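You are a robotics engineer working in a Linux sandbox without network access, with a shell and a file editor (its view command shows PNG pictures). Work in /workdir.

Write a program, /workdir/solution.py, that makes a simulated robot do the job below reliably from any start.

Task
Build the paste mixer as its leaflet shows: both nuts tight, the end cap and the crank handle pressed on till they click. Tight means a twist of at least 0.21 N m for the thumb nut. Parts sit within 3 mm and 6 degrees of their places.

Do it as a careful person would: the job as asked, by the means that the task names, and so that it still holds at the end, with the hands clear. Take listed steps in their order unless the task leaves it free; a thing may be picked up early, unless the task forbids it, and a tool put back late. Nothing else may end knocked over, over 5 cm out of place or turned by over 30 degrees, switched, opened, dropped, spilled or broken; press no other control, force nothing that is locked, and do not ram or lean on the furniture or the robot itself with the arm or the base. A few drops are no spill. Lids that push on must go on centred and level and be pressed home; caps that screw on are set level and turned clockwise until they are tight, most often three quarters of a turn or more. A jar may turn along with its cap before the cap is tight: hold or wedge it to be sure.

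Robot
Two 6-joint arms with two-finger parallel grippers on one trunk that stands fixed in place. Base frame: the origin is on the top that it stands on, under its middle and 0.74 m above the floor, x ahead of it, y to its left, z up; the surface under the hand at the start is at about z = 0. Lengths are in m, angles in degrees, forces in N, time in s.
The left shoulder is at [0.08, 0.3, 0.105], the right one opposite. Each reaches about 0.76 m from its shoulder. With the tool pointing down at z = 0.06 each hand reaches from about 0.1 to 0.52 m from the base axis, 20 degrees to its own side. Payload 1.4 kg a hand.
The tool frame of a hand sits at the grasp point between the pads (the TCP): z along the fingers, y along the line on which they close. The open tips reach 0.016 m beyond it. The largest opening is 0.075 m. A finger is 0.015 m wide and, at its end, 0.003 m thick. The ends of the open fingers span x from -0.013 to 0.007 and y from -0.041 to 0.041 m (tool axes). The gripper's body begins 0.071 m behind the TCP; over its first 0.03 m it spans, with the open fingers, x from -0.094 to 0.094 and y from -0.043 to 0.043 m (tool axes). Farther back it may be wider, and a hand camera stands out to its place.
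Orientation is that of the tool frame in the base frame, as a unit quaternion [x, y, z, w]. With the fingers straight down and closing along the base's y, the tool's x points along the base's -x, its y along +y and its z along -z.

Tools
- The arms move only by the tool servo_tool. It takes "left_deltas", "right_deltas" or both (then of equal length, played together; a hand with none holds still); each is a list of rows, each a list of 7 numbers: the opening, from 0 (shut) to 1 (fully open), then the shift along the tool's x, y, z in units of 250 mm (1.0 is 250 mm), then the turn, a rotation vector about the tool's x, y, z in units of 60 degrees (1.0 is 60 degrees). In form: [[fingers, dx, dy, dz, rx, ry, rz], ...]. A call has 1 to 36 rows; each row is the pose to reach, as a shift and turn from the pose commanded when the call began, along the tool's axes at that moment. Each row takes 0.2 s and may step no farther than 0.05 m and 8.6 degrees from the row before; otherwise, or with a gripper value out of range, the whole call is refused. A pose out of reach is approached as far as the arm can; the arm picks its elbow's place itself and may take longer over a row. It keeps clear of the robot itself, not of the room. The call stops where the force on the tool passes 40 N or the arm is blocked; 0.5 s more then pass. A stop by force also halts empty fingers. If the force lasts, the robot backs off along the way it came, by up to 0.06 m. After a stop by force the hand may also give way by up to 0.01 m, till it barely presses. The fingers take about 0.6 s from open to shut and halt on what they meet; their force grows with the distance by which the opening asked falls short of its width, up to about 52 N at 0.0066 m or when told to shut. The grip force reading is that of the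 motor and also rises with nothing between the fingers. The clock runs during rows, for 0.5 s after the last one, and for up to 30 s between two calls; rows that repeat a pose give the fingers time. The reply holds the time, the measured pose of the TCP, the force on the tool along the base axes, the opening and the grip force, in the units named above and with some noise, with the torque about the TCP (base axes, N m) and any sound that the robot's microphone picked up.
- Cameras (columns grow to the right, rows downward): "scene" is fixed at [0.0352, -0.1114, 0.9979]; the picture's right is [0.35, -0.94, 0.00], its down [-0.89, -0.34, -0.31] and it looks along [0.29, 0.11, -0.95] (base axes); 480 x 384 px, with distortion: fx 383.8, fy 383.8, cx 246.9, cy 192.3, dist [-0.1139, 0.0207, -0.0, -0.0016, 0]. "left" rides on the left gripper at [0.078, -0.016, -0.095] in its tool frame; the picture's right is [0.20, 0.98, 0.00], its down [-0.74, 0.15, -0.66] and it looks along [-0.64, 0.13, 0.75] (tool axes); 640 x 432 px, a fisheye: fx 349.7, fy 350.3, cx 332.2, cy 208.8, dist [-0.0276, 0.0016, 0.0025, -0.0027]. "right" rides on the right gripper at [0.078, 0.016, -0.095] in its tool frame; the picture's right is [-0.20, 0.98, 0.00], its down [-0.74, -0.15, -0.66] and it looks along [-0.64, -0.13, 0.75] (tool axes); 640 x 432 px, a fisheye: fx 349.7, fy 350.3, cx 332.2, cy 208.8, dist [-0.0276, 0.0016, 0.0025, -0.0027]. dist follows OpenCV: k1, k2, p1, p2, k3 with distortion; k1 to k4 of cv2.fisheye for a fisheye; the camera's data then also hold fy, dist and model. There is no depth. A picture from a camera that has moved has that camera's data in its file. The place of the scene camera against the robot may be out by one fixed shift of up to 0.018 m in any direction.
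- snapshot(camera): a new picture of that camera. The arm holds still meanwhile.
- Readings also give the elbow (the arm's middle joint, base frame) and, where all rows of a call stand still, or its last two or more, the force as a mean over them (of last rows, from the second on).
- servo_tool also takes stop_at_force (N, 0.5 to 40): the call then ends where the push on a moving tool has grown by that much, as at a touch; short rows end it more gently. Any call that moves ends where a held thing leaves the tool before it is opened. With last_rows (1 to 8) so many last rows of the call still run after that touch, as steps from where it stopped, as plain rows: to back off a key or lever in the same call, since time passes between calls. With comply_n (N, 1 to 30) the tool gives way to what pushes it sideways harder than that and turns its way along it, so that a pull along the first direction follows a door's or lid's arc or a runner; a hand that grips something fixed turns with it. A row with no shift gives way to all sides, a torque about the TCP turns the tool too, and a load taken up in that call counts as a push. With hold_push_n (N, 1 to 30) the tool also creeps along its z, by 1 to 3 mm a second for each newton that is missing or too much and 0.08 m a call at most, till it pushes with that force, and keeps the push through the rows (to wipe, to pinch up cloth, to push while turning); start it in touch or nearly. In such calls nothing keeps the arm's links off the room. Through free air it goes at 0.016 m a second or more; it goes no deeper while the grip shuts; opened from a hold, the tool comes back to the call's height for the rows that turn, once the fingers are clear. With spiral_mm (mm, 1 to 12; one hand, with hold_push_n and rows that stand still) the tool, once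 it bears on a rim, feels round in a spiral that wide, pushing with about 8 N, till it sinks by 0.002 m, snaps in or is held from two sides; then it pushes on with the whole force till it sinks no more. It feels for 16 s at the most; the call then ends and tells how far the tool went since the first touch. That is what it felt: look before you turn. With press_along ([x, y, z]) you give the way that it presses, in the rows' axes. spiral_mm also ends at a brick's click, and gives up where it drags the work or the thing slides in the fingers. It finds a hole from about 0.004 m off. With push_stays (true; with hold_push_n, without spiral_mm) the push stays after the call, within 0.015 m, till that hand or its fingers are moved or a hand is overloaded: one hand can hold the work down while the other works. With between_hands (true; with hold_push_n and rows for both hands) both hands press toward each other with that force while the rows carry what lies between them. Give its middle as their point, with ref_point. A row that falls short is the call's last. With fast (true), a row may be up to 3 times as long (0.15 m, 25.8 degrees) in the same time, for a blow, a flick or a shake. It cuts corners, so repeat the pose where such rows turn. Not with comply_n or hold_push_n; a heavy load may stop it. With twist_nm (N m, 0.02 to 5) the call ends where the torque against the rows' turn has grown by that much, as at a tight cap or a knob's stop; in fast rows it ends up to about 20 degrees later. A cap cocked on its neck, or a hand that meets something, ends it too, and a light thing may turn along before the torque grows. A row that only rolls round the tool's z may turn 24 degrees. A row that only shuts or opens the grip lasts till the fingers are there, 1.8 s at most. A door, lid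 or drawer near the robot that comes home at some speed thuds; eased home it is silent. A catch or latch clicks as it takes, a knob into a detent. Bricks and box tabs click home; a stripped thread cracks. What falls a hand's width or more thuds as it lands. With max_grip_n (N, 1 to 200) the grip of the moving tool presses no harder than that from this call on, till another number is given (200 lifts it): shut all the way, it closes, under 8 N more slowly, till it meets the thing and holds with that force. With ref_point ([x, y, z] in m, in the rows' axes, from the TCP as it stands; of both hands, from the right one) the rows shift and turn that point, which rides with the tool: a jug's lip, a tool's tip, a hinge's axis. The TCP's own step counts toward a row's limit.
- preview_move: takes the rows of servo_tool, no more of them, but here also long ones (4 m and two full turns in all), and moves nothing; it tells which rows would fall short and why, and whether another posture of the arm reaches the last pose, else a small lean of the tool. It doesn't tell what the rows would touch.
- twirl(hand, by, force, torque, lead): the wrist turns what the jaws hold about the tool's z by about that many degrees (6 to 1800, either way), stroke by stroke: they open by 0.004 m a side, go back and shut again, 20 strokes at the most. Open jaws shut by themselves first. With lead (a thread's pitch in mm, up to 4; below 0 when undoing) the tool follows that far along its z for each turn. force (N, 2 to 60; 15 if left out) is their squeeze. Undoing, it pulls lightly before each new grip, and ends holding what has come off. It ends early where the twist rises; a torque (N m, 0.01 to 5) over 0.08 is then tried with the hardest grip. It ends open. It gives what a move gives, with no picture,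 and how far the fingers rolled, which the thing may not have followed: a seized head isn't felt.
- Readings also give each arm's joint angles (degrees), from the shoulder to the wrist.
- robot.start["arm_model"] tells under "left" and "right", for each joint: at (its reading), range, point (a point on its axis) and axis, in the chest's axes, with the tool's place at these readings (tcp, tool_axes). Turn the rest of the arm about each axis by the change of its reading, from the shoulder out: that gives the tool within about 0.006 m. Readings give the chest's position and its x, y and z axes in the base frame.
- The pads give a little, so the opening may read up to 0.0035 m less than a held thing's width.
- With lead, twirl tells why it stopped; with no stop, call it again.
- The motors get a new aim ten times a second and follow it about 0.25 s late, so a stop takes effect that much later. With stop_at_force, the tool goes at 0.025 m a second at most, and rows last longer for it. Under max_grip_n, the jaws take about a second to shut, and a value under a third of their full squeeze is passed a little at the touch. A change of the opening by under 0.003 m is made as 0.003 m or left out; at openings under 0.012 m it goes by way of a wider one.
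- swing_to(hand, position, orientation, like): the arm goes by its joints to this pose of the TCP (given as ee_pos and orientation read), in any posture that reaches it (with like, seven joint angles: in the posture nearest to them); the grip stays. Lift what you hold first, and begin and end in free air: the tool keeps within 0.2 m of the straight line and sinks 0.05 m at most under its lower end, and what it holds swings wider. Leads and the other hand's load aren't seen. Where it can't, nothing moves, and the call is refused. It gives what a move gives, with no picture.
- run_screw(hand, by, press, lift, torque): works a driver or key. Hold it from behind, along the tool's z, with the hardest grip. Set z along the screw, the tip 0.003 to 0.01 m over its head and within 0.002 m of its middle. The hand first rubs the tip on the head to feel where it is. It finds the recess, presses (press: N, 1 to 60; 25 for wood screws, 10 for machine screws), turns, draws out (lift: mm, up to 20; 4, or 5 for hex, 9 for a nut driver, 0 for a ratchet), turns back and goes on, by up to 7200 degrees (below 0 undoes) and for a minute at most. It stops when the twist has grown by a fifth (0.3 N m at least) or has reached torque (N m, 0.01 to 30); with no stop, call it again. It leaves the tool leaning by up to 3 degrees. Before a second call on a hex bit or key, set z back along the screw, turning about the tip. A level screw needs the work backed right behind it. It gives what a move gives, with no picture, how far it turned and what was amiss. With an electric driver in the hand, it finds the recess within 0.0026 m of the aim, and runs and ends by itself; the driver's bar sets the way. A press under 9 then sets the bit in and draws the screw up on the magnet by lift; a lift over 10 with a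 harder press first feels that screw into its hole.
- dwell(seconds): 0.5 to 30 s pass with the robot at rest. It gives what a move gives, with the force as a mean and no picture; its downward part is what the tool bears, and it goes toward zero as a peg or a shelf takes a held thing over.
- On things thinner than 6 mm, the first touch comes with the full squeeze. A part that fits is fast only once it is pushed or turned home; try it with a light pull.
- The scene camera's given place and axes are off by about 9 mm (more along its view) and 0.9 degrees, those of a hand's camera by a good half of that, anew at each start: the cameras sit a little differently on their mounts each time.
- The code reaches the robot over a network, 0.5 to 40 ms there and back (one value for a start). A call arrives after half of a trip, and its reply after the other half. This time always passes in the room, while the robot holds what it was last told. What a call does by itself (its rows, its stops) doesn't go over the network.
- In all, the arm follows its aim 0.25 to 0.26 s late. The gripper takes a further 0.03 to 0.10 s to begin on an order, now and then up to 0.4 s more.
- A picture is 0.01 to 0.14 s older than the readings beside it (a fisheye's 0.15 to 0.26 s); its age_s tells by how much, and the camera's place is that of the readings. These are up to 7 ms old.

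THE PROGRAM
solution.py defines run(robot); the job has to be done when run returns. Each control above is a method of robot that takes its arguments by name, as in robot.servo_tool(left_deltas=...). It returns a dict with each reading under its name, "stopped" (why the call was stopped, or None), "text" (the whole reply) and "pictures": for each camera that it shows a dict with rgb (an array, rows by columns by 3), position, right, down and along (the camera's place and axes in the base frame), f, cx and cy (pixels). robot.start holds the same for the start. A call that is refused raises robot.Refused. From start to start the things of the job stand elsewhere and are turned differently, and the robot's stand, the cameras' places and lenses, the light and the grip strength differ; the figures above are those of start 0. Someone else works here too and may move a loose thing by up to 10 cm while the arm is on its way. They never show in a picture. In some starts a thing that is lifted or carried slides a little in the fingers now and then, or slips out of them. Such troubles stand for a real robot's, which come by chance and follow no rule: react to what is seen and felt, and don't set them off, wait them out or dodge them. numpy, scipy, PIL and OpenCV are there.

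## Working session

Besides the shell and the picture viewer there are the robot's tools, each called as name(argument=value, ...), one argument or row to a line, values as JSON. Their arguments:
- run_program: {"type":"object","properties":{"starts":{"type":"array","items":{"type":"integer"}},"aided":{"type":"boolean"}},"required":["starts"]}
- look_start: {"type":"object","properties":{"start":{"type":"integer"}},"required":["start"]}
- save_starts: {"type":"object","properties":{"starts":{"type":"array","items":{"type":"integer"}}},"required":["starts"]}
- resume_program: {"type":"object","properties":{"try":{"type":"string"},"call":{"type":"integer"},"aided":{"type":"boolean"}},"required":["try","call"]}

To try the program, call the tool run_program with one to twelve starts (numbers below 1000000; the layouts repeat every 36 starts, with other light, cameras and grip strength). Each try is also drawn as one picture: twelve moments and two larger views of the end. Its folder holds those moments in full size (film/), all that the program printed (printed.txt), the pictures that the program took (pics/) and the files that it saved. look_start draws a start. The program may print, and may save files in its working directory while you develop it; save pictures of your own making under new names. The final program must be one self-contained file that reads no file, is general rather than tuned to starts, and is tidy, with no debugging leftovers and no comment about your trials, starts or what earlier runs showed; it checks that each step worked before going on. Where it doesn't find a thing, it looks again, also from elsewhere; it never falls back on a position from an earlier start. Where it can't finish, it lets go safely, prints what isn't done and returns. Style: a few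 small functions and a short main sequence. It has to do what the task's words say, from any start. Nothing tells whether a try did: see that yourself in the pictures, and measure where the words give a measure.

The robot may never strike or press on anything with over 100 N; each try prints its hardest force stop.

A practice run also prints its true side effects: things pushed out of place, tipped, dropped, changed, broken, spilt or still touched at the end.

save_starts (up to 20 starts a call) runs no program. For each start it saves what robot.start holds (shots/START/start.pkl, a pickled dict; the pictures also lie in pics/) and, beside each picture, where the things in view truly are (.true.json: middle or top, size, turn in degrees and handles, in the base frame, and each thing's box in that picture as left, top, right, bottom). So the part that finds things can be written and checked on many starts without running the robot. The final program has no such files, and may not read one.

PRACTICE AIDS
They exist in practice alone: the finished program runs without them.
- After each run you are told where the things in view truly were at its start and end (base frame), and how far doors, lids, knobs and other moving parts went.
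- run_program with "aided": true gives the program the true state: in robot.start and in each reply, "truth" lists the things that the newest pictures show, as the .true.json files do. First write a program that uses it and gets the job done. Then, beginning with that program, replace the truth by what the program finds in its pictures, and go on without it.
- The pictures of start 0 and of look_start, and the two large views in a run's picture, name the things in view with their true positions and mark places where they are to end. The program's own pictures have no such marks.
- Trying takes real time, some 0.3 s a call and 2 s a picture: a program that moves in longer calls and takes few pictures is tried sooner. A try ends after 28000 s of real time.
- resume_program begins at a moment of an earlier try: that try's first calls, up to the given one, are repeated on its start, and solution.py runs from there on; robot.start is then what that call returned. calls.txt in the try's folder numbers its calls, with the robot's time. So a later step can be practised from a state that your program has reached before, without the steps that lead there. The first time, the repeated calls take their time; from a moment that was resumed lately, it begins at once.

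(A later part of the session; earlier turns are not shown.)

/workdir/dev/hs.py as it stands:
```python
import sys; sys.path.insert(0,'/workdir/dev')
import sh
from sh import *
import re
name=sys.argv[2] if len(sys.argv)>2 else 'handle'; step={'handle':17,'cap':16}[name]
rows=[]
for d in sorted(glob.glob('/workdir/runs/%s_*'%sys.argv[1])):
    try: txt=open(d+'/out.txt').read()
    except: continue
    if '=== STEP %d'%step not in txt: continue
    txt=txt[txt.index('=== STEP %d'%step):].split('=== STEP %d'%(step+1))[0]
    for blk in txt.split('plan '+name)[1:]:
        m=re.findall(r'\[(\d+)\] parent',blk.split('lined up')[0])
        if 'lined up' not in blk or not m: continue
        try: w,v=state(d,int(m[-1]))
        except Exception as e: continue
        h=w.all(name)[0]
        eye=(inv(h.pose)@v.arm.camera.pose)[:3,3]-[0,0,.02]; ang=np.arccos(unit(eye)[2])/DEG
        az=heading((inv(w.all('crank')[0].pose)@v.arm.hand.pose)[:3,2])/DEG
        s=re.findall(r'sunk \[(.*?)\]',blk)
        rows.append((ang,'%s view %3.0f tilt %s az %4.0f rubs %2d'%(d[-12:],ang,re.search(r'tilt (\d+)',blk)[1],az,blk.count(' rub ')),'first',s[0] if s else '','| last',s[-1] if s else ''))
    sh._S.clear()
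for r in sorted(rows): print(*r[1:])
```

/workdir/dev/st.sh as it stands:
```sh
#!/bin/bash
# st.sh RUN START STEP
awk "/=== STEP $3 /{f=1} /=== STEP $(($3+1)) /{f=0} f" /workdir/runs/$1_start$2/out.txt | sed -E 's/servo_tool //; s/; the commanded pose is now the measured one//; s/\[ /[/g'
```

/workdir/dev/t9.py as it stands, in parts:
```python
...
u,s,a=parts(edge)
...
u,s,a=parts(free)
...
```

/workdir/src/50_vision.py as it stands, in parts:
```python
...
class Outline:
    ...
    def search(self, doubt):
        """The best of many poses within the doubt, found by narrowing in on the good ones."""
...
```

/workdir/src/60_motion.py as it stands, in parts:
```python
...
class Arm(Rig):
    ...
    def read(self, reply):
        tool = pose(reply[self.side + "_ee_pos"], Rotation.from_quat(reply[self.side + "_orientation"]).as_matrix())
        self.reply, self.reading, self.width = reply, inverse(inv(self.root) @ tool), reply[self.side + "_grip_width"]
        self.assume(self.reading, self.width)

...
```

run_program(
  starts=[485,496,474,461,463,465],
  aided=true,
)

```text
start 485: the program ran to its end; ended at 1233 s after 1122 calls; force stops 0; side effects: none; picture: runs/059_start485/film.png
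truly, at the start (base frame, m): mixer base middle [0.355, 0.13, 0.066], turned -90.0 degrees; mixer bowl middle [0.222, 0.466, 0.024], turned 5.0 degrees; gear deck middle [0.409, 0.443, 0.025], turned -94.0 degrees; gear cover middle [0.491, 0.437, 0.015], turned -94.0 degrees; long sleeve middle [0.191, 0.053, 0.028], turned 32.0 degrees; short sleeve middle [0.23, 0.118, 0.015], turned 79.0 degrees; beater middle [0.159, -0.11, 0.013], turned 161.0 degrees; small gear middle [0.485, 0.235, 0.01], turned 110.0 degrees; long sleeve middle [0.513, 0.113, 0.028], turned -111.0 degrees; short sleeve middle [0.259, 0.036, 0.015], turned -11.0 degrees; beater middle [0.491, -0.004, 0.013], turned -110.0 degrees; small gear middle [0.283, -0.062, 0.01], turned -119.0 degrees; bush middle [0.186, -0.234, 0.004], turned -103.0 degrees; drive gear middle [0.57, -0.172, 0.035], turned -32.0 degrees; crank arm middle [0.395, -0.167, 0.015], turned -161.0 degrees; thumb nut middle [0.169, 0.193, 0.007], turned 113.0 degrees
truly, at the end (base frame, m): mixer base middle [0.355, 0.13, 0.066], turned -90.0 degrees; mixer bowl middle [0.355, 0.13, 0.04], turned -131.0 degrees; gear deck middle [0.355, 0.131, 0.085], turned -90.0 degrees; gear cover middle [0.354, 0.13, 0.11], turned -90.0 degrees; drive gear middle [0.355, 0.068, 0.121], turned 0.0 degrees; crank arm middle [0.355, 0.045, 0.148], turned -90.0 degrees; thumb nut middle [0.355, 0.026, 0.12], turned 90.0 degrees; thumb nut middle [0.355, 0.234, 0.12], turned -35.0 degrees; crank handle middle [0.355, 0.021, 0.156], turned -167.0 degrees; end cap middle [0.355, 0.066, 0.153], turned 140.0 degrees; column middle [0.265, -0.435, 0.024], turned -90.0 degrees; boiler middle [0.27, -0.54, 0.033], turned -90.0 degrees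; dome middle [0.365, -0.455, 0.029], turned -90.0 degrees; petal basket middle [0.375, -0.55, 0.025], turned -90.0 degrees; swan neck middle [0.465, -0.48, 0.058], turned -90.0 degrees; plate rest middle [0.449, 0.44, 0.006], turned -94.0 degrees
The paste mixer is built.

start 496: the program ran to its end; ended at 2326 s after 1982 calls; force stops 0; side effects: none; picture: runs/059_start496/film.png
truly, at the start (base frame, m): mixer base middle [0.412, 0.113, 0.066], turned 89.0 degrees; mixer bowl middle [0.271, 0.351, 0.024], turned -84.0 degrees; gear deck middle [0.411, 0.382, 0.025], turned -88.0 degrees; gear cover middle [0.493, 0.385, 0.015], turned -88.0 degrees; long sleeve middle [0.261, 0.222, 0.028], turned 59.0 degrees; beater middle [0.287, -0.213, 0.013], turned 28.0 degrees; small gear middle [0.167, 0.126, 0.01], turned 165.0 degrees; long sleeve middle [0.287, 0.016, 0.028], turned -5.0 degrees; beater middle [0.397, -0.18, 0.013], turned 120.0 degrees; small gear middle [0.542, -0.133, 0.01], turned -124.0 degrees; bush middle [0.16, -0.108, 0.004], turned -171.0 degrees; drive gear middle [0.176, 0.033, 0.035], turned 80.0 degrees; crank arm middle [0.357, -0.098, 0.015], turned 60.0 degrees; thumb nut middle [0.304, 0.138, 0.007], turned -164.0 degrees; thumb nut middle [0.248, -0.066, 0.007], turned -57.0 degrees; crank handle middle [0.508, 0.038, 0.011], turned -89.0 degrees
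truly, at the end (base frame, m): mixer base middle [0.412, 0.113, 0.066], turned 89.0 degrees; mixer bowl middle [0.412, 0.109, 0.04], turned 153.0 degrees; gear deck middle [0.412, 0.113, 0.085], turned -91.0 degrees; gear cover middle [0.411, 0.113, 0.113], turned -92.0 degrees; long sleeve middle [0.414, 0.217, 0.044], turned -167.0 degrees; short sleeve middle [0.414, 0.217, 0.093], turned 171.0 degrees; beater middle [0.412, 0.085, 0.07], turned 132.0 degrees; small gear middle [0.411, 0.101, 0.098], turned -145.0 degrees; long sleeve middle [0.41, 0.009, 0.044], turned 24.0 degrees; short sleeve middle [0.41, 0.009, 0.093], turned 133.0 degrees; beater middle [0.413, 0.131, 0.065], turned -136.0 degrees; small gear middle [0.412, 0.134, 0.098], turned -45.0 degrees; bush middle [0.411, 0.052, 0.082], turned -111.0 degrees; drive gear middle [0.41, 0.052, 0.121], turned 87.0 degrees; crank arm middle [0.357, -0.098, 0.015], turned 60.0 degrees; thumb nut middle [0.414, 0.217, 0.12], turned -20.0 degrees
Setback: the small gear was not where it had been seen
Setback: the cover does not go down
Setback: the cover does not go down
Setback: the mixer was not where it had been seen
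Setback: the mixer was not where it had been seen
Setback: the mixer was not where it had been seen
Setback: the mixer was not where it had been seen
Setback: the mixer was not where it had been seen
Setback: the mixer was not where it had been seen
Setback: the mixer was not where it had been seen
Setback: the mixer was not where it had been seen
Setback: the mixer was not where it had been seen
Setback: the mixer was not where it had been seen
Not done: the nut and all that follows it.

start 474: the program ran to its end; ended at 1264 s after 1088 calls; force stops 0; side effects: none; picture: runs/059_start474/film.png
truly, at the start (base frame, m): mixer base middle [0.355, 0.13, 0.066], turned -90.0 degrees; mixer bowl middle [0.276, 0.35, 0.024], turned -89.0 degrees; gear deck middle [0.395, 0.398, 0.025], turned -98.0 degrees; gear cover middle [0.476, 0.386, 0.015], turned -98.0 degrees; long sleeve middle [0.461, 0.114, 0.028], turned 16.0 degrees; beater middle [0.473, -0.256, 0.013], turned 156.0 degrees; small gear middle [0.189, -0.179, 0.01], turned 163.0 degrees; long sleeve middle [0.515, 0.176, 0.028], turned -55.0 degrees; beater middle [0.433, -0.036, 0.013], turned -38.0 degrees; small gear middle [0.261, -0.039, 0.01], turned 42.0 degrees; drive gear middle [0.469, 0.057, 0.035], turned 174.0 degrees; crank arm middle [0.366, -0.058, 0.015], turned -71.0 degrees; thumb nut middle [0.162, 0.28, 0.007], turned 138.0 degrees; thumb nut middle [0.316, -0.13, 0.007], turned -89.0 degrees; end cap middle [0.196, -0.267, 0.007], turned 179.0 degrees; plate rest middle [0.434, 0.392, 0.006], turned -98.0 degrees
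truly, at the end (base frame, m): mixer base middle [0.355, 0.13, 0.066], turned -90.0 degrees; mixer bowl middle [0.355, 0.13, 0.04], turned -118.0 degrees; gear deck middle [0.356, 0.13, 0.085], turned -90.0 degrees; gear cover middle [0.356, 0.13, 0.11], turned -90.0 degrees; short sleeve middle [0.356, 0.026, 0.093], turned -14.0 degrees; long sleeve middle [0.355, 0.025, 0.044], turned -115.0 degrees; drive gear middle [0.356, 0.068, 0.121], turned 178.0 degrees; crank arm middle [0.356, 0.045, 0.148], turned -92.0 degrees; thumb nut middle [0.355, 0.026, 0.12], turned -93.0 degrees; crank handle middle [0.355, 0.022, 0.156], turned 146.0 degrees; end cap middle [0.357, 0.067, 0.153], turned -137.0 degrees; column middle [0.265, -0.435, 0.024], turned -90.0 degrees; boiler middle [0.27, -0.54, 0.033], turned -90.0 degrees; dome middle [0.365, -0.455, 0.029], turned -90.0 degrees; plate rest middle [0.435, 0.392, 0.006], turned -98.0 degrees; petal basket middle [0.375, -0.55, 0.025], turned -90.0 degrees
Setback: the short sleeve was not where it had been seen
The paste mixer is built.

start 461: the program ran to its end; ended at 1371 s after 1231 calls; force stops 0; side effects: none; picture: runs/059_start461/film.png
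truly, at the start (base frame, m): mixer base middle [0.355, 0.03, 0.066], turned -90.0 degrees; mixer bowl middle [0.229, 0.279, 0.024], turned -87.0 degrees; gear deck middle [0.406, 0.294, 0.025], turned -94.0 degrees; gear cover middle [0.487, 0.288, 0.015], turned -94.0 degrees; long sleeve middle [0.225, -0.092, 0.028], turned 136.0 degrees; short sleeve middle [0.474, 0.107, 0.015], turned -176.0 degrees; beater middle [0.455, -0.359, 0.013], turned -63.0 degrees; small gear middle [0.665, -0.126, 0.01], turned 49.0 degrees; long sleeve middle [0.191, 0.042, 0.028], turned -101.0 degrees; short sleeve middle [0.458, -0.04, 0.015], turned -34.0 degrees; beater middle [0.312, -0.394, 0.013], turned -13.0 degrees; small gear middle [0.297, -0.209, 0.01], turned -178.0 degrees; drive gear middle [0.324, -0.293, 0.035], turned -5.0 degrees; crank arm middle [0.381, -0.181, 0.015], turned 70.0 degrees; thumb nut middle [0.142, -0.056, 0.007], turned 177.0 degrees; crank handle middle [0.171, -0.327, 0.011], turned 167.0 degrees
truly, at the end (base frame, m): mixer base middle [0.355, 0.03, 0.066], turned -90.0 degrees; mixer bowl middle [0.355, 0.029, 0.04], turned 166.0 degrees; gear deck middle [0.355, 0.03, 0.085], turned -90.0 degrees; gear cover middle [0.355, 0.03, 0.11], turned -90.0 degrees; long sleeve middle [0.355, -0.074, 0.044], turned 136.0 degrees; short sleeve middle [0.354, 0.134, 0.093], turned -146.0 degrees; beater middle [0.355, 0.048, 0.064], turned 120.0 degrees; small gear middle [0.355, 0.048, 0.095], turned 30.0 degrees; long sleeve middle [0.355, 0.134, 0.044], turned -84.0 degrees; short sleeve middle [0.354, -0.074, 0.093], turned -7.0 degrees; beater middle [0.355, 0.012, 0.064], turned 169.0 degrees; small gear middle [0.355, 0.012,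 0.095], turned -105.0 degrees; bush middle [0.355, -0.031, 0.082], turned -139.0 degrees; drive gear middle [0.355, -0.031, 0.12], turned 2.0 degrees; crank arm middle [0.356, -0.053, 0.148], turned -88.0 degrees; thumb nut middle [0.355, -0.074, 0.12], turned 171.0 degrees
Setback: the short sleeve was not where it had been seen
The paste mixer is built.

start 463: the program ran to its end; ended at 1264 s after 1146 calls; force stops 0; side effects: none; picture: runs/059_start463/film.png
truly, at the start (base frame, m): mixer base middle [0.355, 0.13, 0.066], turned -90.0 degrees; mixer bowl middle [0.21, 0.387, 0.024], turned -9.0 degrees; gear deck middle [0.397, 0.451, 0.025], turned -96.0 degrees; gear cover middle [0.479, 0.442, 0.015], turned -96.0 degrees; long sleeve middle [0.235, 0.173, 0.028], turned -136.0 degrees; short sleeve middle [0.119, -0.125, 0.015], turned -68.0 degrees; beater middle [0.475, 0.025, 0.013], turned -26.0 degrees; small gear middle [0.212, 0.028, 0.01], turned 90.0 degrees; long sleeve middle [0.506, 0.155, 0.028], turned 121.0 degrees; short sleeve middle [0.461, 0.172, 0.015], turned 118.0 degrees; beater middle [0.265, -0.142, 0.013], turned 80.0 degrees; small gear middle [0.358, -0.108, 0.01], turned 89.0 degrees; bush middle [0.465, -0.248, 0.004], turned 111.0 degrees; drive gear middle [0.134, 0.065, 0.035], turned 120.0 degrees; crank arm middle [0.303, -0.049, 0.015], turned 95.0 degrees; thumb nut middle [0.181, 0.153, 0.007], turned -175.0 degrees
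truly, at the end (base frame, m): mixer base middle [0.355, 0.13, 0.066], turned -90.0 degrees; mixer bowl middle [0.355, 0.13, 0.04], turned -38.0 degrees; gear deck middle [0.355, 0.131, 0.085], turned -90.0 degrees; gear cover middle [0.355, 0.13, 0.11], turned -90.0 degrees; drive gear middle [0.355, 0.068, 0.121], turned -178.0 degrees; crank arm middle [0.356, 0.045, 0.148], turned -88.0 degrees; thumb nut middle [0.355, 0.026, 0.12], turned 133.0 degrees; thumb nut middle [0.355, 0.234, 0.12], turned -106.0 degrees; crank handle middle [0.356, 0.022, 0.156], turned -140.0 degrees; end cap middle [0.355, 0.066, 0.153], turned -111.0 degrees; column middle [0.265, -0.435, 0.024], turned -90.0 degrees; boiler middle [0.27, -0.54, 0.033], turned -90.0 degrees; dome middle [0.365, -0.455, 0.029], turned -90.0 degrees; plate rest middle [0.437, 0.446, 0.006], turned -96.0 degrees; petal basket middle [0.375, -0.55, 0.025], turned -90.0 degrees; swan neck middle [0.465, -0.48, 0.058], turned -90.0 degrees
Setback: stopped in row 7 (right hand): the held thing left the tool; the commanded pose is now the measured one
The paste mixer is built.

start 465: the program ran to its end; ended at 1320 s after 1164 calls; force stops 0; side effects: none; picture: runs/059_start465/film.png
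truly, at the start (base frame, m): mixer base middle [0.41, 0.132, 0.066], turned 89.0 degrees; mixer bowl middle [0.202, 0.34, 0.024], turned -128.0 degrees; gear deck middle [0.382, 0.426, 0.025], turned -76.0 degrees; gear cover middle [0.462, 0.447, 0.015], turned -76.0 degrees; long sleeve middle [0.275, 0.085, 0.028], turned -44.0 degrees; short sleeve middle [0.151, 0.168, 0.015], turned 56.0 degrees; beater middle [0.373, -0.28, 0.013], turned 95.0 degrees; small gear middle [0.039, -0.117, 0.01], turned 47.0 degrees; long sleeve middle [0.215, 0.125, 0.028], turned -172.0 degrees; short sleeve middle [0.248, 0.19, 0.015], turned 137.0 degrees; beater middle [0.353, -0.027, 0.013], turned 44.0 degrees; small gear middle [0.284, 0.025, 0.01], turned 99.0 degrees; bush middle [0.393, -0.211, 0.004], turned -32.0 degrees; drive gear middle [0.29, -0.171, 0.035], turned 25.0 degrees; crank arm middle [0.231, 0.023, 0.015], turned 84.0 degrees; thumb nut middle [0.38, -0.1, 0.007], turned 4.0 degrees
truly, at the end (base frame, m): mixer base middle [0.41, 0.132, 0.066], turned 89.0 degrees; mixer bowl middle [0.41, 0.132, 0.04], turned 79.0 degrees; gear deck middle [0.41, 0.132, 0.085], turned -91.0 degrees; gear cover middle [0.41, 0.132, 0.11], turned -91.0 degrees; long sleeve middle [0.412, 0.236, 0.044], turned -14.0 degrees; short sleeve middle [0.408, 0.028, 0.093], turned 54.0 degrees; small gear middle [0.411, 0.151, 0.095], turned 119.0 degrees; long sleeve middle [0.408, 0.028, 0.044], turned 172.0 degrees; drive gear middle [0.408, 0.07, 0.121], turned -1.0 degrees; crank arm middle [0.408, 0.047, 0.148], turned -91.0 degrees; thumb nut middle [0.412, 0.236, 0.12], turned 13.0 degrees; thumb nut middle [0.407, 0.028, 0.12], turned 164.0 degrees; crank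 handle middle [0.407, 0.023, 0.156], turned -155.0 degrees; end cap middle [0.408, 0.069, 0.153], turned -140.0 degrees; column middle [0.265, -0.435, 0.024], turned -90.0 degrees; boiler middle [0.27, -0.54, 0.033], turned -90.0 degrees
The paste mixer is built.
```

```bash
cd /workdir; for k in 5 6 7 8 9; do dev/st.sh 059 496 $k | grep -v "heard', '')" | cut -c1-200; done | head -220
```

```text
[400] === STEP 5 beater t 453 real 462 cpu 46
[400] plan beater right cost 10.1 stop 27 tilt 100 aside 0
[405] seen 0.74
[408] seen 0.76
[414] gripped beater width 7.0 off [-0.5 -0.5 -1. ] | err [0. -0.4 0.4] tilt 83/83 dyaw -2
[417] held 0.62 [-0.8 -0.1 -0.3 -0.1 -0.1 -0. ] w 7.0 mixer 0.92 | err [1.2 -0.3 0.7] tilt 83/84 dyaw -1
[430] plan beater left cost 2.2 2 tilt 36 aside 0
[435] seen 0.98
[438] seen 0.79
[443] gripped beater width 9.5 off [-1.1 0. -1.3] | err [2.2 -0.5 0.3] tilt 83/83 dyaw -13
[446] held 0.61 [-0.5 -0.1 0.3 -0.2 -0.5 -0.3] w 9.5 mixer 1.00 | err [1.9 -0.2 1.1] tilt 83/82 dyaw -7
[450] jolt beater 0.32 -> 0.96
[450] jolt beater 0.96 -> 0.96
[450] held 0.96 [0.8 -0.1 1.2 -0.3 -0.1 -0.3] w 6.8 mixer 0.66 | err [-1. 0.6 1.1] tilt 1/0 dyaw -45
[456] held 0.96 [-0.1 -0. -0. -0. 0.3 -0. ] w 6.8 mixer 0.82 | err [-0.3 0.4 0.3] tilt 1/1 dyaw -45
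[457] lined up [0.3 0.2 59.9]
[468] sunk [1.4 -0.2 1. ] skew [0. -0. 0.] [0.2, -0.6, 2.5] | err [0. 0.5 0.7] tilt 1/1 dyaw -45
[472] square ['0.18', '0.14', '0.31', '0.36', '0.29', '0.13'] CHANGED
[472] FITTED beater 0.99 [1. 0. 0.1 -0. -0.6 45. ] | err [-0.2 0.1 -0.2] tilt 1/0 dyaw 0
[472] === STEP 6 beater t 529 real 535 cpu 53
[472] plan beater right cost 4.8 2 tilt 58 aside 0
[477] seen 0.84
[480] seen 0.96
[485] gripped beater width 7.0 off [0.3 -0.4 -1.2] | err [0. -0.4 0.2] tilt 84/83 dyaw 2
[488] held 0.93 [-0.1 -0.2 -0.7 0. -0.1 0. ] w 7.0 mixer 1.00 | err [0.1 -1. 0.2] tilt 84/84 dyaw -2
[492] held 0.92 [0.1 -0. -0.1 0.1 -0. 0.1] w 7.0 mixer 0.98 | err [-1.3 1.3 -0.8] tilt 0/0 dyaw 0
[498] held 0.88 [0.1 0. -0.1 -0. 0. 0. ] w 7.0 mixer 0.85 | err [-0.7 2. -0.1] tilt 0/1 dyaw -1
[501] lined up [0.3 -0.2 58.4]
[510] sunk [3.3 0.6 4.7] skew [0. -0. 0.] [1.9, 2.8, 1.7] | err [-1.8 1.4 -0.5] tilt 1/2 dyaw -1
[511] rub [0.4 1.7 -0.6 0.1 0.6 0.2]
[512] sunk [3.6 -0.1 -0.3] skew [2.7 0.5 0. ] [-1.1, -2.1, 4.0] | err [-0.8 1.5 -0.5] tilt 1/1 dyaw 0
[516] square ['0.33', '0.17', '0.12', '0.12', '0.15', '0.29']
[516] FITTED beater 0.82 [2.7 -0.2 -0.7 -0.2 -0.2 -0.1] | err [-1.2 2. -0.8] tilt 1/0 dyaw 0
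[516] === STEP 7 drive gear t 575 real 589 cpu 55
[516] plan drive gear left cost 0.3 2 tilt 12 aside 0
[521] seen 0.90
[521] square ['0.44', '0.09', '-0.03', '0.03']
[524] seen 0.90
[524] square ['0.48', '0.14', '-0.02', '0.07']
[530] gripped drive gear width 16.6 off [1. -1. 1.4] | err [1.8 1.1 -0.3] tilt 0/0 dyaw 1
[533] held 0.81 [0.1 0.3 -0.2 0.4 0. -0.1] w 16.6 mixer 0.81 | err [1.9 0.4 0.2] tilt 0/0 dyaw 0
[537] held 0.79 [0.2 -0.1 -0.2 0.1 -0. -0.1] w 16.6 mixer 0.94 | err [-0.5 0.5 -0. ] tilt 0/1 dyaw 1
[541] held 0.79 [0.1 0. -0.1 0.1 0.1 -0. ] w 16.6 mixer 0.96 | err [-0.7 0.1 0.9] tilt 0/1 dyaw 1
[547] lined up [-0.1 0.3 14.3]
[550] sunk [-0.4 0.2 0.1] skew [0. -0. 0.] [0.5, -0.4, 2.6] | err [-0.4 -0.3 0.1] tilt 1/1 dyaw 0
[554] square ['0.36', '0.09', '-0.07', '0.03']
[554] FITTED drive gear 0.92 [-0.3 0.5 0. -0.5 -0.1 -0. ] | err [-0.8 -0. 0.1] tilt 1/0 dyaw 0
[554] === STEP 8 small gear t 612 real 626 cpu 57
[554] plan small gear left cost 1.1 2 tilt 3 aside 0
[559] seen 1.01
[559] square ['0.74', '0.10', '0.11']
[562] seen 0.93
[562] square ['0.74', '0.07', '0.11']
[568] gripped small gear width 18.2 off [0.6 -0.5 -0.3] | err [1. 0. -0.5] tilt 0/0 dyaw 0
[571] held 0.81 [0.4 0.3 -0.3 -0.1 0.3 0. ] w 18.2 mixer 0.94 | err [0.3 -0.6 0.8] tilt 0/0 dyaw 0
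[575] held 0.94 [0.1 -0. -0.3 0. -0.2 0.1] w 18.2 mixer 0.90 | err [-0.9 0.4 0.6] tilt 0/0 dyaw -0
[575] parent 0.66 [17.8 0.6 -50. -0.3 -0. 134.8] | err [-0.3 0.8 -0.1] tilt 0/0 dyaw 0
[579] held 0.96 [0.1 -0. -0.2 0. -0. 0. ] w 18.2 mixer 0.91 | err [-0.7 -0.4 0.3] tilt 1/0 dyaw -0
[579] parent 0.82 [17.7 0.6 -50. -0.4 -0.1 134.8] | err [-0.5 0.7 -0. ] tilt 1/0 dyaw -0
[583] lined up [-0.2 0.4 21.1]
[586] sunk [-0.2 0.2 -0.2] skew [0. 0. 0.] [3.5, -0.9, 4.9] | err [0.2 -0.7 -0.2] tilt 1/0 dyaw 0
[590] square ['0.67', '0.11', '0.13']
[590] FITTED small gear 1.01 [-1. -0.4 0.2 -0. -0.1 0.3] | err [1.2 0.1 0.2] tilt 1/0 dyaw 0
[590] === STEP 9 small gear t 643 real 657 cpu 58
[590] plan small gear right cost 2.7 2 tilt 42 aside 0
[595] seen 0.00
[605] locate small gear 0.86 (array([543.5, -133.9, -0. ]), False)
[605] SETBACK the small gear was not where it had been seen
[605] plan small gear right cost 1.9 2 tilt 38 aside 0
[609] seen 0.00
[609] square ['0.15', '0.04', '0.03']
[612] seen 0.00
[612] square ['0.10', '0.04', '0.04']
[618] gripped small gear width 18.7 off [-0.1 0.3 -0.6] | err [-0. 2.3 -0.4] tilt 0/0 dyaw 30
[621] held 0.38 [0. -0. 0. 0. -0. 0.] w 18.7 mixer 1.00 | err [0.2 2.7 0.6] tilt 0/1 dyaw 30
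[625] held 0.44 [0.1 -0. -0.1 0. 0.1 -0.1] w 18.7 mixer 0.72 | err [-0.9 0.5 -0.2] tilt 0/0 dyaw 30
[625] parent 0.94 [-18.3 0.2 -50. -0.3 -0.2 134.9] | err [0.6 -0.2 -0.1] tilt 0/0 dyaw 0
[631] held 0.49 [0. 0. -0. 0. -0. -0.] w 18.7 mixer 0.78 | err [-1.7 0.7 -0.9] tilt 1/1 dyaw 30
[631] parent 0.86 [-18.3 0. -50. -0.4 -0.4 134.8] | err [0.5 -0.4 -0. ] tilt 1/0 dyaw -0
[636] lined up [0.5 -0.3 21.6]
[638] sunk [2. 0.4 17. ] skew [0. 0. 0.] [0.8, 1.7, 1.3] | err [-1.5 0.2 -0.1] tilt 1/1 dyaw 30
[639] rub [0.6 3.3 16.7 0.4 -0.2 0.3]
[640] rub [-1. -1.3 17. -0.3 -0.2 -0.3]
[641] rub [-0.6 1.6 17.3 0. -0.3 0.1]
[642] rub [-2.9 3.2 17. 0.2 0.3 0.3]
[643] rub [-0.7 -0.2 17.3 -0.2 -0.1 -0.2]
[644] rub [-1.6 2.9 16.8 0.1 0.1 0.2]
[645] rub [-1.3 -1.1 17. -0.3 0.1 -0.4]
[646] rub [-2. 2.1 16.8 -0. 0.2 -0.1]
[647] rub [-1.8 0.1 17. -0.2 0.2 -0.3]
[648] rub [-1.6 0.2 16.8 0. 0.3 -0.1]
[651] held 0.56 [0.4 -0. -1.1 0. -0.1 -0.4] w 18.6 mixer 0.66 | err [-0.8 -0.1 -0.1] tilt 1/1 dyaw 30
[651] parent 0.92 [-18.4 0. -50. -0.5 -0.3 134.8] | err [0.4 -0.4 -0. ] tilt 1/0 dyaw 0
[656] sunk [4.2 1. 17.6] skew [0. 0. -5.] [1.6, 3.7, 4.1] | err [-1.6 -0.5 -0.4] tilt 1/1 dyaw 30
[657] rub [3.2 2.4 17.4 0.5 -0.8 -4.8]
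[658] rub [0.5 -2.5 16.8 -0.2 -0.1 -5.4]
[659] rub [0.7 1.6 17. 0.3 -0.2 -4.9]
[660] rub [-0.4 2.1 17.3 0.3 0.3 -4.8]
[661] rub [1.4 -1.9 16.7 -0. 0.1 -5.1]
[662] rub [0.2 0.8 16.4 0.3 0.2 -4.9]
[663] rub [0.8 -1.7 16.6 -0. 0.1 -5.1]
[664] rub [0.4 1.4 16.6 0.1 0.1 -4.7]
[665] rub [0.1 -0.2 17.2 0.1 0. -5.1]
[666] rub [0.3 -0.1 16.8 0. 0. -5. ]
[669] held 0.50 [0. -0. -0.2 -0.1 -0.3 0.1] w 18.6 mixer 0.76 | err [-0.1 -0.4 0.3] tilt 1/1 dyaw 30
[669] parent 0.93 [-18.3 -0.1 -50. -0.6 -0.5 134.8] | err [0.4 -0.5 -0. ] tilt 1/0 dyaw 1
[675] sunk [4.2 0.5 17.8] skew [0. 0. 5.] [3.2, 4.8, 4.7] | err [0.7 1.6 -0.2] tilt 1/1 dyaw 30
[676] rub [3.3 3.7 17.8 0.4 -0.6 5.4]
[677] rub [0.8 -1.2 17. -0. -0. 5.1]
[678] rub [1.5 0.6 17.3 0.3 -0.4 5.3]
[679] rub [-0.3 2.2 16.9 0.4 0.3 5.6]
[680] rub [1.6 -0.9 17.1 0.2 -0.3 5.1]
[681] rub [-0.3 1.9 17.2 0.3 -0. 5.3]
[682] rub [0.3 -1.8 17.2 -0.1 0. 5.1]
[683] rub [-0.1 0.3 16.7 0.1 -0.1 5.2]
[684] rub [0.1 -0.5 16.4 0. 0.1 5.1]
[685] rub [0.5 -1.7 16.5 -0. 0.2 5. ]
[688] held 0.60 [0. 0.1 -0.2 -0. -0. -0.2] w 18.6 mixer 0.74 | err [-0.7 0.2 0.3] tilt 1/1 dyaw 29
[688] parent 0.98 [-18.1 -0.3 -50.1 -0.4 -0.6 134.8] | err [0.6 0.2 -0. ] tilt 1/0 dyaw 1
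[692] sunk [2.8 0.5 18. ] skew [0. 0. -29.] [1.7, 3.3, 3.8] | err [-0.9 -0.8 -0.1] tilt 1/1 dyaw 30
[693] rub [2.4 2.2 17.3 0.5 -0.6 -28.9]
[694] rub [-1.3 -3.4 17.3 -0.7 0.1 -29.5]
[695] rub [1.8 2.4 17.8 0.4 -0.4 -28.8]
[696] rub [-0.9 2.7 17. 0.3 0.2 -28.7]
[697] rub [1.4 -0.5 17.9 -0.2 -0.6 -29.5]
[698] rub [-0.7 3.7 17.2 0.4 0.1 -28.8]
[699] rub [-0.6 -2.5 17.5 -0.4 -0.1 -29.4]
[700] rub [-0.4 1.9 17.5 0.2 -0.1 -28.9]
[701] rub [-2.2 0.2 17.2 -0.3 0.3 -29. ]
[702] rub [-0.2 0.3 17.2 -0.2 -0.1 -29.1]
[705] held 0.43 [-0. -0. 0. 0. -0. 0.] w 18.6 mixer 0.84 | err [-0.1 0.2 0. ] tilt 1/0 dyaw 30
[705] parent 0.88 [-18.2 -0.3 -50.1 -0.6 -0.3 134.8] | err [0.6 -0.6 -0. ] tilt 1/0 dyaw 1
[713] sunk [1.2 0.5 17.5] skew [0. 0. 29.] [1.9, 2.8, 4.7] | err [1.1 0.6 -0.5] tilt 1/0 dyaw 29
[714] rub [1. 1.1 17.2 0. -0.6 29.2]
[715] rub [-3.5 -5.5 10.5 -0.6 1.3 28.4]
[716] sunk [1.5 -0.4 8.8] skew [0. 0. 29.] [-2.5, -1.7, 1.0] | err [0.5 0.5 -0.2] tilt 0/0 dyaw 29
[717] rub [1.4 -0.2 8.5 0.3 -0.3 29. ]
[718] rub [0.4 -2.5 8.4 -0.2 -0.1 28.7]
[719] rub [1.9 1.2 8.5 0.3 -0.2 29.3]
[720] rub [-1.6 3.4 8.4 0.9 0.4 29.7]
[721] rub [3.3 -3.1 7.2 -0.5 -0. 28.6]
[722] BOWL [0. -4.] 153.0 [412. 113.] 89.0 0
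[722] rub [-1. 3.1 4.4 0.4 0.6 29.3]
[723] sunk [1.8 0.1 4.2] skew [1.2 -0.3 29. ] [-2.3, -0.9, 2.9] | err [0. 0.3 -0.8] tilt 1/0 dyaw 29
[727] square ['0.27', '0.19', '0.58'] CHANGED
[727] FITTED small gear 0.84 [1.8 0.9 2.5 -1.6 3.6 89.9] | err [-1.2 -0.4 -0.5] tilt 4/7 dyaw -0
```

```bash
cd /workdir && python3 dev/hs.py 059 | cut -c1-220 | head -40
```

```text
059_start465 view  33 tilt 67 az  120 rubs  0 first -0.2 -1.8 1.4 | last -0.2 -1.8 1.4
059_start485 view  36 tilt 69 az  105 rubs  1 first  0.5 -1.1 17.4 | last  0.2 -2. 1.7
059_start474 view  37 tilt 69 az   79 rubs  0 first  1.7 -0.4 -0.1 | last  1.7 -0.4 -0.1
059_start461 view  94 tilt 53 az  120 rubs  0 first  1.7 -2.3 0.4 | last  1.7 -2.3 0.4
059_start463 view  96 tilt 58 az  135 rubs  0 first  2.2 -1.4 -0.2 | last  2.2 -1.4 -0.2
```

```bash
cd /workdir && python3 dev/sh.py 059_start496 3 330 595 609 612 727 516 472 && cat src/35_kit.py | sed -n 1,80p
```

```text
# ---------------------------------------------------------------- the kit and the hand, in mm

POST, PIN, BEARING, THROW = 104.0, 61.0, 18.4, 43.5


def pale(paint, z, *loops):
    """Only the top of a pale solid stands out against the table."""
    return [Solid(paint, [z[1] - 0.1, z[1]], *loops), Solid(GREY, [z[0], z[1] - 0.1], *loops)]


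def hole(paint, z, diameter):
    return Solid(tuple(c // 3 for c in paint), [z - 0.05, z + 0.05], disc(diameter))


def tube(paint, z, diameter, bore):
    return [Solid(paint, z, disc(diameter)), hole(paint, z[1], bore)]


ENDS = disc(11.3, POST), disc(11.3, -POST)
CRANK = np.vstack([rounded(66, 22, 10, 21)[:9], rounded(66, 22, 5, 21)[6:18], rounded(66, 22, 10, 21)[27:]])
SHAPES = {
    "base": [Solid(RED, [4, 16], rounded(250, 128, 1)), Solid(BLACK, [16, 23], disc(91.6), disc(80.8))]
    + [lathe(GLOSS, [16, 112, 113, 131], [10, 10, 8, 8], x) for x in (POST, -POST)],
    "deck": [Solid(RED, [0, 6], rounded(234, 54, 10), *ENDS, disc(24, BEARING), disc(24, -BEARING)),
             Solid(GLOSS, [6, 26], disc(8, PIN))],
    "cover": pale(WHITE, [0, 5], rounded(234, 44, 10), *ENDS, disc(19.3, PIN)),
    "stand": [Solid(WOOD, [0, 62], box(110, 38))],
    "leaflet": [Solid(WHITE, [4, 7], box(420, 10)), Solid(PAPER, [7, 265], box(420, 2), shift=[[0, 0], [-3, 146]]),
                Solid(GLOSS, [0, 265], box(416, 192), scale=[[1, 1], [1, 0.02]], shift=[[0, 0], [96, 149]])],
    "bowl": [Glass(SHADE, [47.8, 48], disc(112.8), disc(106.4)), lathe(GLOSS, [0, 7, 18, 32, 46], [52, 78, 96, 108, 112])],
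    "drive gear": [Solid(GREEN, [0, 10], cog(16, [(-3.2, 2), (0, 1.75), (2.5, 0.65)])), Solid(GREEN, [10, 49], disc(18)),
                   Solid(GREY, [49, 59], box(10, 10)), Solid(GLOSS, [59, 69], disc(7))],
    "long sleeve": tube(BLACK, [0, 56], 20, 11.2),
    "crank": [Solid(BLACK, [0, 10], CRANK, box(10.7, 10.7)), Solid(GLOSS, [10, 30], disc(8, THROW))],
    "short sleeve": tube(BLUE, [0, 30], 20, 11.2),
    "beater": [Solid(BLACK, [56, 64], disc(30)), Solid(BLACK, [50, 56], disc(22.6)), Solid(GLOSS, [64, 83], box(8, 8)),
               lathe(GLOSS, [0, 4, 22, 27, 50], [12, 20, 20, 5, 5])],
    "small gear": pale(IVORY, [0, 10], cog(12, [(-3.3, 2.2), (0, 1.75), (2.5, 0.7)]))
    + pale(IVORY, [10, 19], disc(19.7), box(8.8, 8.8)),
    "nut": tube(BRASS, [4, 14], 29.5, 8) + [Solid(GLOSS, [0, 4], disc(16)), hole(BRASS, 0, 8)],
    "handle": [lathe(WOOD, [0, 8, 27, 30], [14, 21.4, 22, 15])],
    "cap": [lathe(YELLOW, [0, 12.5, 14], [18, 18, 15]), hole(YELLOW, 0, 8)],
    "bush": [Solid(BRASS, [7.9, 8], disc(18), disc(9)), Solid(BRONZE, [0, 7.9], disc(18))],
}
WALL = [Solid(GLOSS, [0, 900], box(200, 1600, 100))]
TRUNK = [lathe(GLOSS, [0, 60, 61, 600], [120, 120, 76, 76])]
FOOT = [Solid(GLOSS, [-105, -85], box(76, 204)), Solid(GLOSS, [-85, 45], disc(80))]
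FINGER = np.array([[-66, -76, 8, 3.6, 22], [-48, -59.1, 8.2, 2.75, 19], [-30, -45.3, 8.1, 1.9, 12.6],
                   [-13, -29.8, 8, 0.9, 6.4], [2, -16.2, 7.4, 0, 5.1], [14.5, -5.1, 7.6, 0, 2.6], [15.7, -3.8, 7.3, 0, 2.2]])
PALM = [Solid(GLOSS, [-100, -66], rounded(104, 90, 10, -42)), Solid(GLOSS, [-200, -100], disc(70, -44))]


def finger(side):
    """FINGER lists, by z in the tool frame, the back and front edges, the inner face and the thickness."""
    return [Solid(paint, z, box(20, 20) + [10, 10 * side], scale=[(front - back) / 20, thick / 20], shift=[back, side * face])
            for paint, (z, back, front, face, thick) in ((BLACK, FINGER[1:].T), (GLOSS, FINGER[:2].T))]


def lying(middle, height, tilt=90):
    return pose([0, 0, height * MM], turn(1, tilt * DEG)) @ rise(-middle * MM)


FRAMEWORK = ("base", "deck", "cover")
PAIRS = ("long sleeve", "short sleeve", "beater", "small gear", "nut")
ROUND = ("bowl", "long sleeve", "short sleeve", "beater", "nut", "handle", "cap", "bush")
GEARS = ("drive gear", "small gear")
SQUARES = {"drive gear": (Solid(GREY, [49, 59], box(10, 10)), 4), "small gear": (Solid(GREY, [18.9, 19], box(8.8, 8.8)), 3),
           "beater": (Solid(GREY, [64, 83], box(8, 8)), 6)}
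FAINT = {"small gear": 0.75, "bowl": 0.75, "bush": 0.84}
RESTS = {name: [pose()] for name in SHAPES} | {
    "deck": [pose(), rise(12 * MM)], "cover": [pose(), rise(12 * MM)], "crank": [pose([-21 * MM, 0, 0])],
    "beater": [lying(58, 15, 83)], "handle": [lying(15, 11)], "long sleeve": [pose(), lying(28, 10)],
    "short sleeve": [pose(), lying(15, 10)], "cap": [pose(), lying(7, 9)], "drive gear": [pose(), lying(10, 24.6, 111)]}
FALLS = {"nut": [lying(9, 14.7), lying(14, 0, 180)], "cap": [lying(14, 0, 180)], "bush": [lying(4, 9)], "handle": [pose()],
         "crank": [pose(np.array([-21, 5 * side, 11]) * MM, turn(0, side * np.pi / 2)) for side in (1, -1)]}
```

View /workdir/view/m.png

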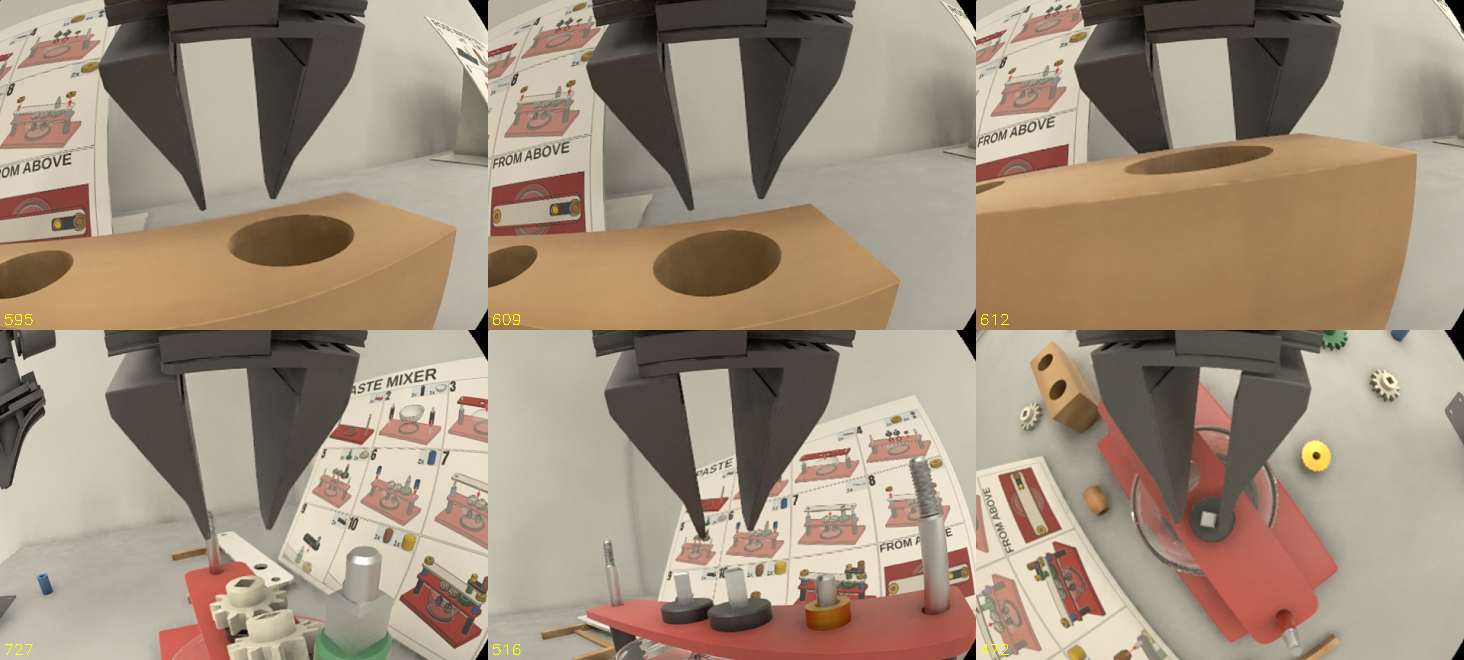

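```bash
cd /workdir && cat > dev/teeth.py <<'E'
import glob,re
n=0
for f in sorted(glob.glob('/workdir/runs/0[345]*/out.txt')):
    t=open(f).read()
    ph=[float(m.split()[-1]) for m in re.findall(r'FITTED beater \S+ \[(.*?)\]',t)]
    for k in (8,9):
        m=re.search(r'=== STEP %d .*?(=== STEP|END)'%k,t,re.S)
        if not m: continue
        n+=1
        ev=[(a,float(b.split()[2])) for a,b in re.findall(r'\] (sunk|rub) \[(.*?)\]',m[0])]
        if any(3<h<11 for a,h in ev): print(f[14:26],k,ph,' '.join(a[0]+'%.0f'%h for a,h in ev if h<13)[:150], re.findall(r'FITTED.*?(tilt \S+)',m[0]))
    if any(abs(p)>10 for p in ph): print('   PHASE',f[14:26],ph)
print(n)
E
python3 dev/teeth.py
```

```text
031_start73/ 9 [0.3, 0.0] s10 r10 r10 r10 r8 r3 s1 ['tilt 1/0']
031_start78/ 9 [0.1, -0.3] s9 r9 r9 r9 r9 r9 r9 r9 r9 r9 r8 s0 ['tilt 1/0']
   PHASE 035_start74/ [-0.2, 75.0]
035_start84/ 8 [0.1, 0.2] r11 s8 r1 s-0 ['tilt 1/0']
035_start84/ 9 [0.1, 0.2] s9 r9 r9 r9 r9 r9 r9 r9 r9 r9 r9 s0 ['tilt 0/0']
   PHASE 035_start90/ [0.3, 45.1]
   PHASE 036_start84/ [-0.5, 74.5]
038_start114 8 [-0.2, 75.1] s7 r8 r7 r8 r8 r7 r7 r7 r7 r7 r7 s0 []
   PHASE 038_start114 [-0.2, 75.1]
   PHASE 038_start123 [44.5, 0.2]
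043_start198 9 [-0.2, 0.3] s9 r9 r9 r9 r9 r9 r9 r9 r9 r9 r9 s-0 ['tilt 0/0']
043_start199 8 [0.0, 75.2] s7 r7 r7 r7 r7 r7 r7 r3 s-0 ['tilt 1/0']
   PHASE 043_start199 [0.0, 75.2]
   PHASE 043_start221 [74.8, 0.4]
043_start254 9 [-0.5, -0.4] r10 s-0 ['tilt 1/0']
045_start129 9 [-0.1, -0.2] r12 s8 r8 r8 r6 s-1 ['tilt 1/0']
045_start160 9 [0.2, -0.1] r11 s9 r7 s0 ['tilt 1/0']
048_start28/ 9 [-0.4, -0.0] r9 s9 r9 r9 r10 r9 r9 r9 r10 r9 r9 r9 s0 ['tilt 0/0']
   PHASE 050_start350 [0.1, 44.6]
050_start352 9 [-0.1, 0.1] r11 s9 r8 r8 r9 r8 r8 r8 r6 s-1 ['tilt 1/0']
050_start355 9 [0.2, -0.3] s9 r9 r8 r5 s-1 ['tilt 0/0']
051_start361 8 [0.0, -0.1] r10 s-1 ['tilt 0/0']
051_start373 9 [-0.0, -0.2] r11 s-1 ['tilt 0/0']
   PHASE 055_start436 [45.5, 0.2]
059_start496 9 [45.0, -0.1] r10 s9 r8 r8 r8 r8 r7 r4 s4 ['tilt 4/7']
   PHASE 059_start496 [45.0, -0.1]
283
```

```bash
cd /workdir && for k in 13 14; do dev/st.sh 059 496 $k | grep -v "heard', '')" | grep -v tighten | cut -c1-200 | head -50; done; cat > dev/fin.py <<'E'
import glob,re,numpy as np,collections
H=collections.defaultdict(list)
for f in sorted(glob.glob('/workdir/runs/0[45]*/out.txt')):
    t=open(f).read()
    for m in re.finditer(r'=== STEP (\d+) (.*?) t \d+(.*?)(?==== STEP|END)',t,re.S):
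        s=re.findall(r'\] sunk \[(.*?)\]',m[3]);F=re.findall(r'FITTED .*? \[(.*?)\]',m[3])
        if s and F: H[m[2]].append((float(s[-1].split()[2]),float(F[-1].split()[2])))
for k,v in H.items():
    v=np.array(v);print(k,len(v),np.sort(v[:,0])[-6:],np.sort(v[:,1])[-6:])
E
python3 dev/fin.py
```

```text
[1242] === STEP 13 nut t 1377 real 2432 cpu 91
[1242] plan nut left cost 1.4 2 tilt 11 aside 0
[1246] seen 0.97
[1249] seen 0.97
[1255] gripped nut width 28.7 off [-0.1 0.2 -0.8] | err [-0.3 -0.7 -0.3] tilt 0/0
[1258] held 0.96 [0. 0.2 -0.5 0.2 -0.1 -0. ] w 28.7 mixer 0.67 | err [0.7 -0.7 0.4] tilt 1/1
[1262] held 0.98 [0. -0. 0. -0. -0. 0.] w 28.7 mixer 0.40 | err [-1. -0.6 0.3] tilt 0/0
[1266] held 1.00 [0.1 -0. -0.1 0. -0.1 0. ] w 28.7 mixer 0.40 | err [-0.4 -0.7 0.5] tilt 0/0
[1267] lined up [0. 0.3 21.6]
[1270] sunk [0.1 0.8 7.3] skew [0. -0. 0.] [2.5, 0.4, 4.7] | err [-0.5 -0.8 0.3] tilt 0/0
[1274] FITTED nut 0.98 [-0.2 0.5 7.4 -0.1 0.2 0. ] | err [-0.1 -0.7 0.4] tilt 0/0
[1274] stroke left cost 3.5 tilt 5 degrees 160
[1314] drags [0.04, 0.09, 0.05, 0.08, -0.02, 0.1, 0.03, 0.06, 0.14, 0.04, 0.08, 0.09, 0.25] [-0.2 0.4 1.9] | err [-0. -0.6 1.9] tilt 0/0
[1323] FITTED nut 0.82 [0.1 0.4 0.1 -0.2 0.1 0.1] | err [-0.3 -0.5 0.1] tilt 0/0
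[1323] === STEP 14 nut t 1507 real 2653 cpu 96
[1323] plan nut left cost 1.3 2 tilt 15 aside 0
[1327] seen 1.00
[1330] seen 0.93
[1336] gripped nut width 28.6 off [-0.5 0.4 -1.6] | err [1.7 -0.8 -0.7] tilt 0/0
[1339] held 0.98 [-0.3 0.3 -1.2 -0.4 -0.7 0.1] w 28.6 mixer 0.99 | err [0.8 0.8 0.3] tilt 0/1
[1343] held 0.98 [0.2 0. -0.2 -0.1 -0.1 -0. ] w 28.6 mixer 0.10 | err [-1.5 5.4 1.1] tilt 0/1
[1353] base [0.8 1. 0.9]
[1353] SETBACK the mixer was not where it had been seen
[1374] locate nut 0.94 (array([216.2, 28.5, 0. ]), False)
[1383] locate nut 0.75 (array([294.8, 64.4, 0. ]), False)
[1392] locate nut 0.89 (array([292.7, 66.3, -0. ]), False)
[1392] plan nut left cost 1.2 2 tilt 19 aside 0
[1396] seen 0.99
[1399] seen 1.00
[1405] gripped nut width 28.8 off [0.3 -0.1 -0.8] | err [1.4 -0.1 -0.1] tilt 0/0
[1408] held 0.93 [0. 0.3 -0.5 -0.3 -1.1 0.1] w 28.8 mixer 0.59 | err [150.6 -120.5 -76.9] tilt 0/0
[1412] held 0.92 [0.1 0. 0. 0. 0.1 0. ] w 28.8 mixer 0.15 | err [-0.7 1.4 0.6] tilt 1/2
[1426] base [1. 0.9 0.8 1. ]
[1426] SETBACK the mixer was not where it had been seen
[1448] locate nut 0.98 (array([273.1, -12.9, 0. ]), False)
[1457] locate nut 0.96 (array([273.3, -13.3, -0. ]), False)
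[1457] plan nut left cost 1.3 2 tilt 15 aside 0
[1462] seen 0.97
[1465] seen 0.97
[1472] gripped nut width 28.8 off [-0.9 0. -1.1] | err [2. 0.1 -0.7] tilt 0/0
[1475] held 0.93 [-0.2 0.3 -1. -0.1 -0.7 0.1] w 28.8 mixer 0.68 | err [1.7 0.5 0.7] tilt 0/1
[1479] held 0.91 [0.2 0. -0.2 -0.1 -0.2 0. ] w 28.8 mixer 0.27 | err [207.6 -0.5 24.1] tilt 0/0
[1483] held 0.89 [0.1 -0. -0.1 -0. -0.1 0. ] w 28.8 mixer 0.22 | err [208. -2. 20.2] tilt 1/0
[1496] base [0.9 0.9 0.8 0.9]
[1496] SETBACK the mixer was not where it had been seen
[1517] locate nut 0.97 (array([255.5, 39.9, -0. ]), False)
[1526] locate nut 0.96 (array([254.3, 40.4, 0. ]), False)
[1526] plan nut left cost 1.3 2 tilt 14 aside 0
[1530] seen 1.00
[1533] seen 0.97
[1540] gripped nut width 28.7 off [-0.4 -0.2 -0.6] | err [1.1 -0. 0.1] tilt 0/0
[1543] held 0.99 [0.1 0.2 -0.3 -0. -0.3 0. ] w 28.7 mixer 0.66 | err [0.1 0.4 0.3] tilt 0/1
[1547] held 0.91 [0.1 0. -0.1 0. -0.4 0. ] w 28.7 mixer 0.09 | err [-1.4 4. 2. ] tilt 0/0
[1561] base [0.9 0.8 0.7 0.9]
[1561] SETBACK the mixer was not where it had been seen
[1583] locate nut 0.95 (array([178.3, -7.4, 0. ]), False)
[1592] locate nut 0.93 (array([179.1, -8.4, 0. ]), False)
[1592] plan nut left cost 1.3 2 tilt 23 aside 0
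[1597] seen 0.97
[1600] seen 0.95
[1608] gripped nut width 28.7 off [0.6 0.4 -1.1] | err [230.4 -231.1 -113.1] tilt 0/0
[1611] held 0.92 [0.4 0.3 -0.6 -0.1 -0.6 -0.1] w 28.7 mixer 0.69 | err [227.4 -231.6 -78.5] tilt 0/0
[1615] held 0.89 [0.1 0. -0.1 0. -0. -0. ] w 28.7 mixer 0.14 | err [207.9 -1.5 25.5] tilt 0/0
[1625] base [0.8 0.7 1. ]
long sleeve 194 [0.9 0.9 1.1 1.1 1.2 1.3] [0.9 1.  1.  1.  1.  1. ]
deck 96 [1.8 1.8 1.8 1.8 2.1 2.1] [1.1 1.1 1.1 1.1 1.2 1.4]
bush 96 [0.8 0.8 0.8 0.8 0.8 1.1] [0.5 0.5 0.5 0.5 0.5 0.5]
beater 190 [2.2 2.4 2.5 2.6 2.6 2.8] [0.3 0.3 0.3 0.3 0.3 0.3]
drive gear 94 [-0.1 -0.   0.1  0.1  0.2  0.4] [0.1 0.1 0.1 0.1 0.2 0.2]
small gear 187 [0.6 0.6 0.6 0.7 0.8 4.2] [0.4 0.4 0.4 0.6 0.7 2.5]
short sleeve 186 [1.2 1.2 1.3 1.3 1.4 1.4] [0.7 0.7 0.7 2.9 3.2 3.7]
cover 93 [1.9 2.  2.4 2.5 3.3 3.7] [0.9 1.1 1.3 1.8 2.4 2.7]
nut 184 [8.3 8.4 8.4 8.5 8.5 8.7] [0.5 0.5 0.5 0.5 0.6 0.6]
crank 90 [-0.1 -0.1 -0.1 -0.  -0.   1.4] [0.1 0.2 0.2 0.3 0.4 0.7]
cap 90 [2.6 2.6 2.7 2.7 2.7 2.8] [2.8 2.9 2.9 3.1 3.2 3.2]
handle 90 [3.1 3.1 3.4 3.4 3.9 4.2] [1.5 1.7 1.8 1.9 2.1 2.9]
```

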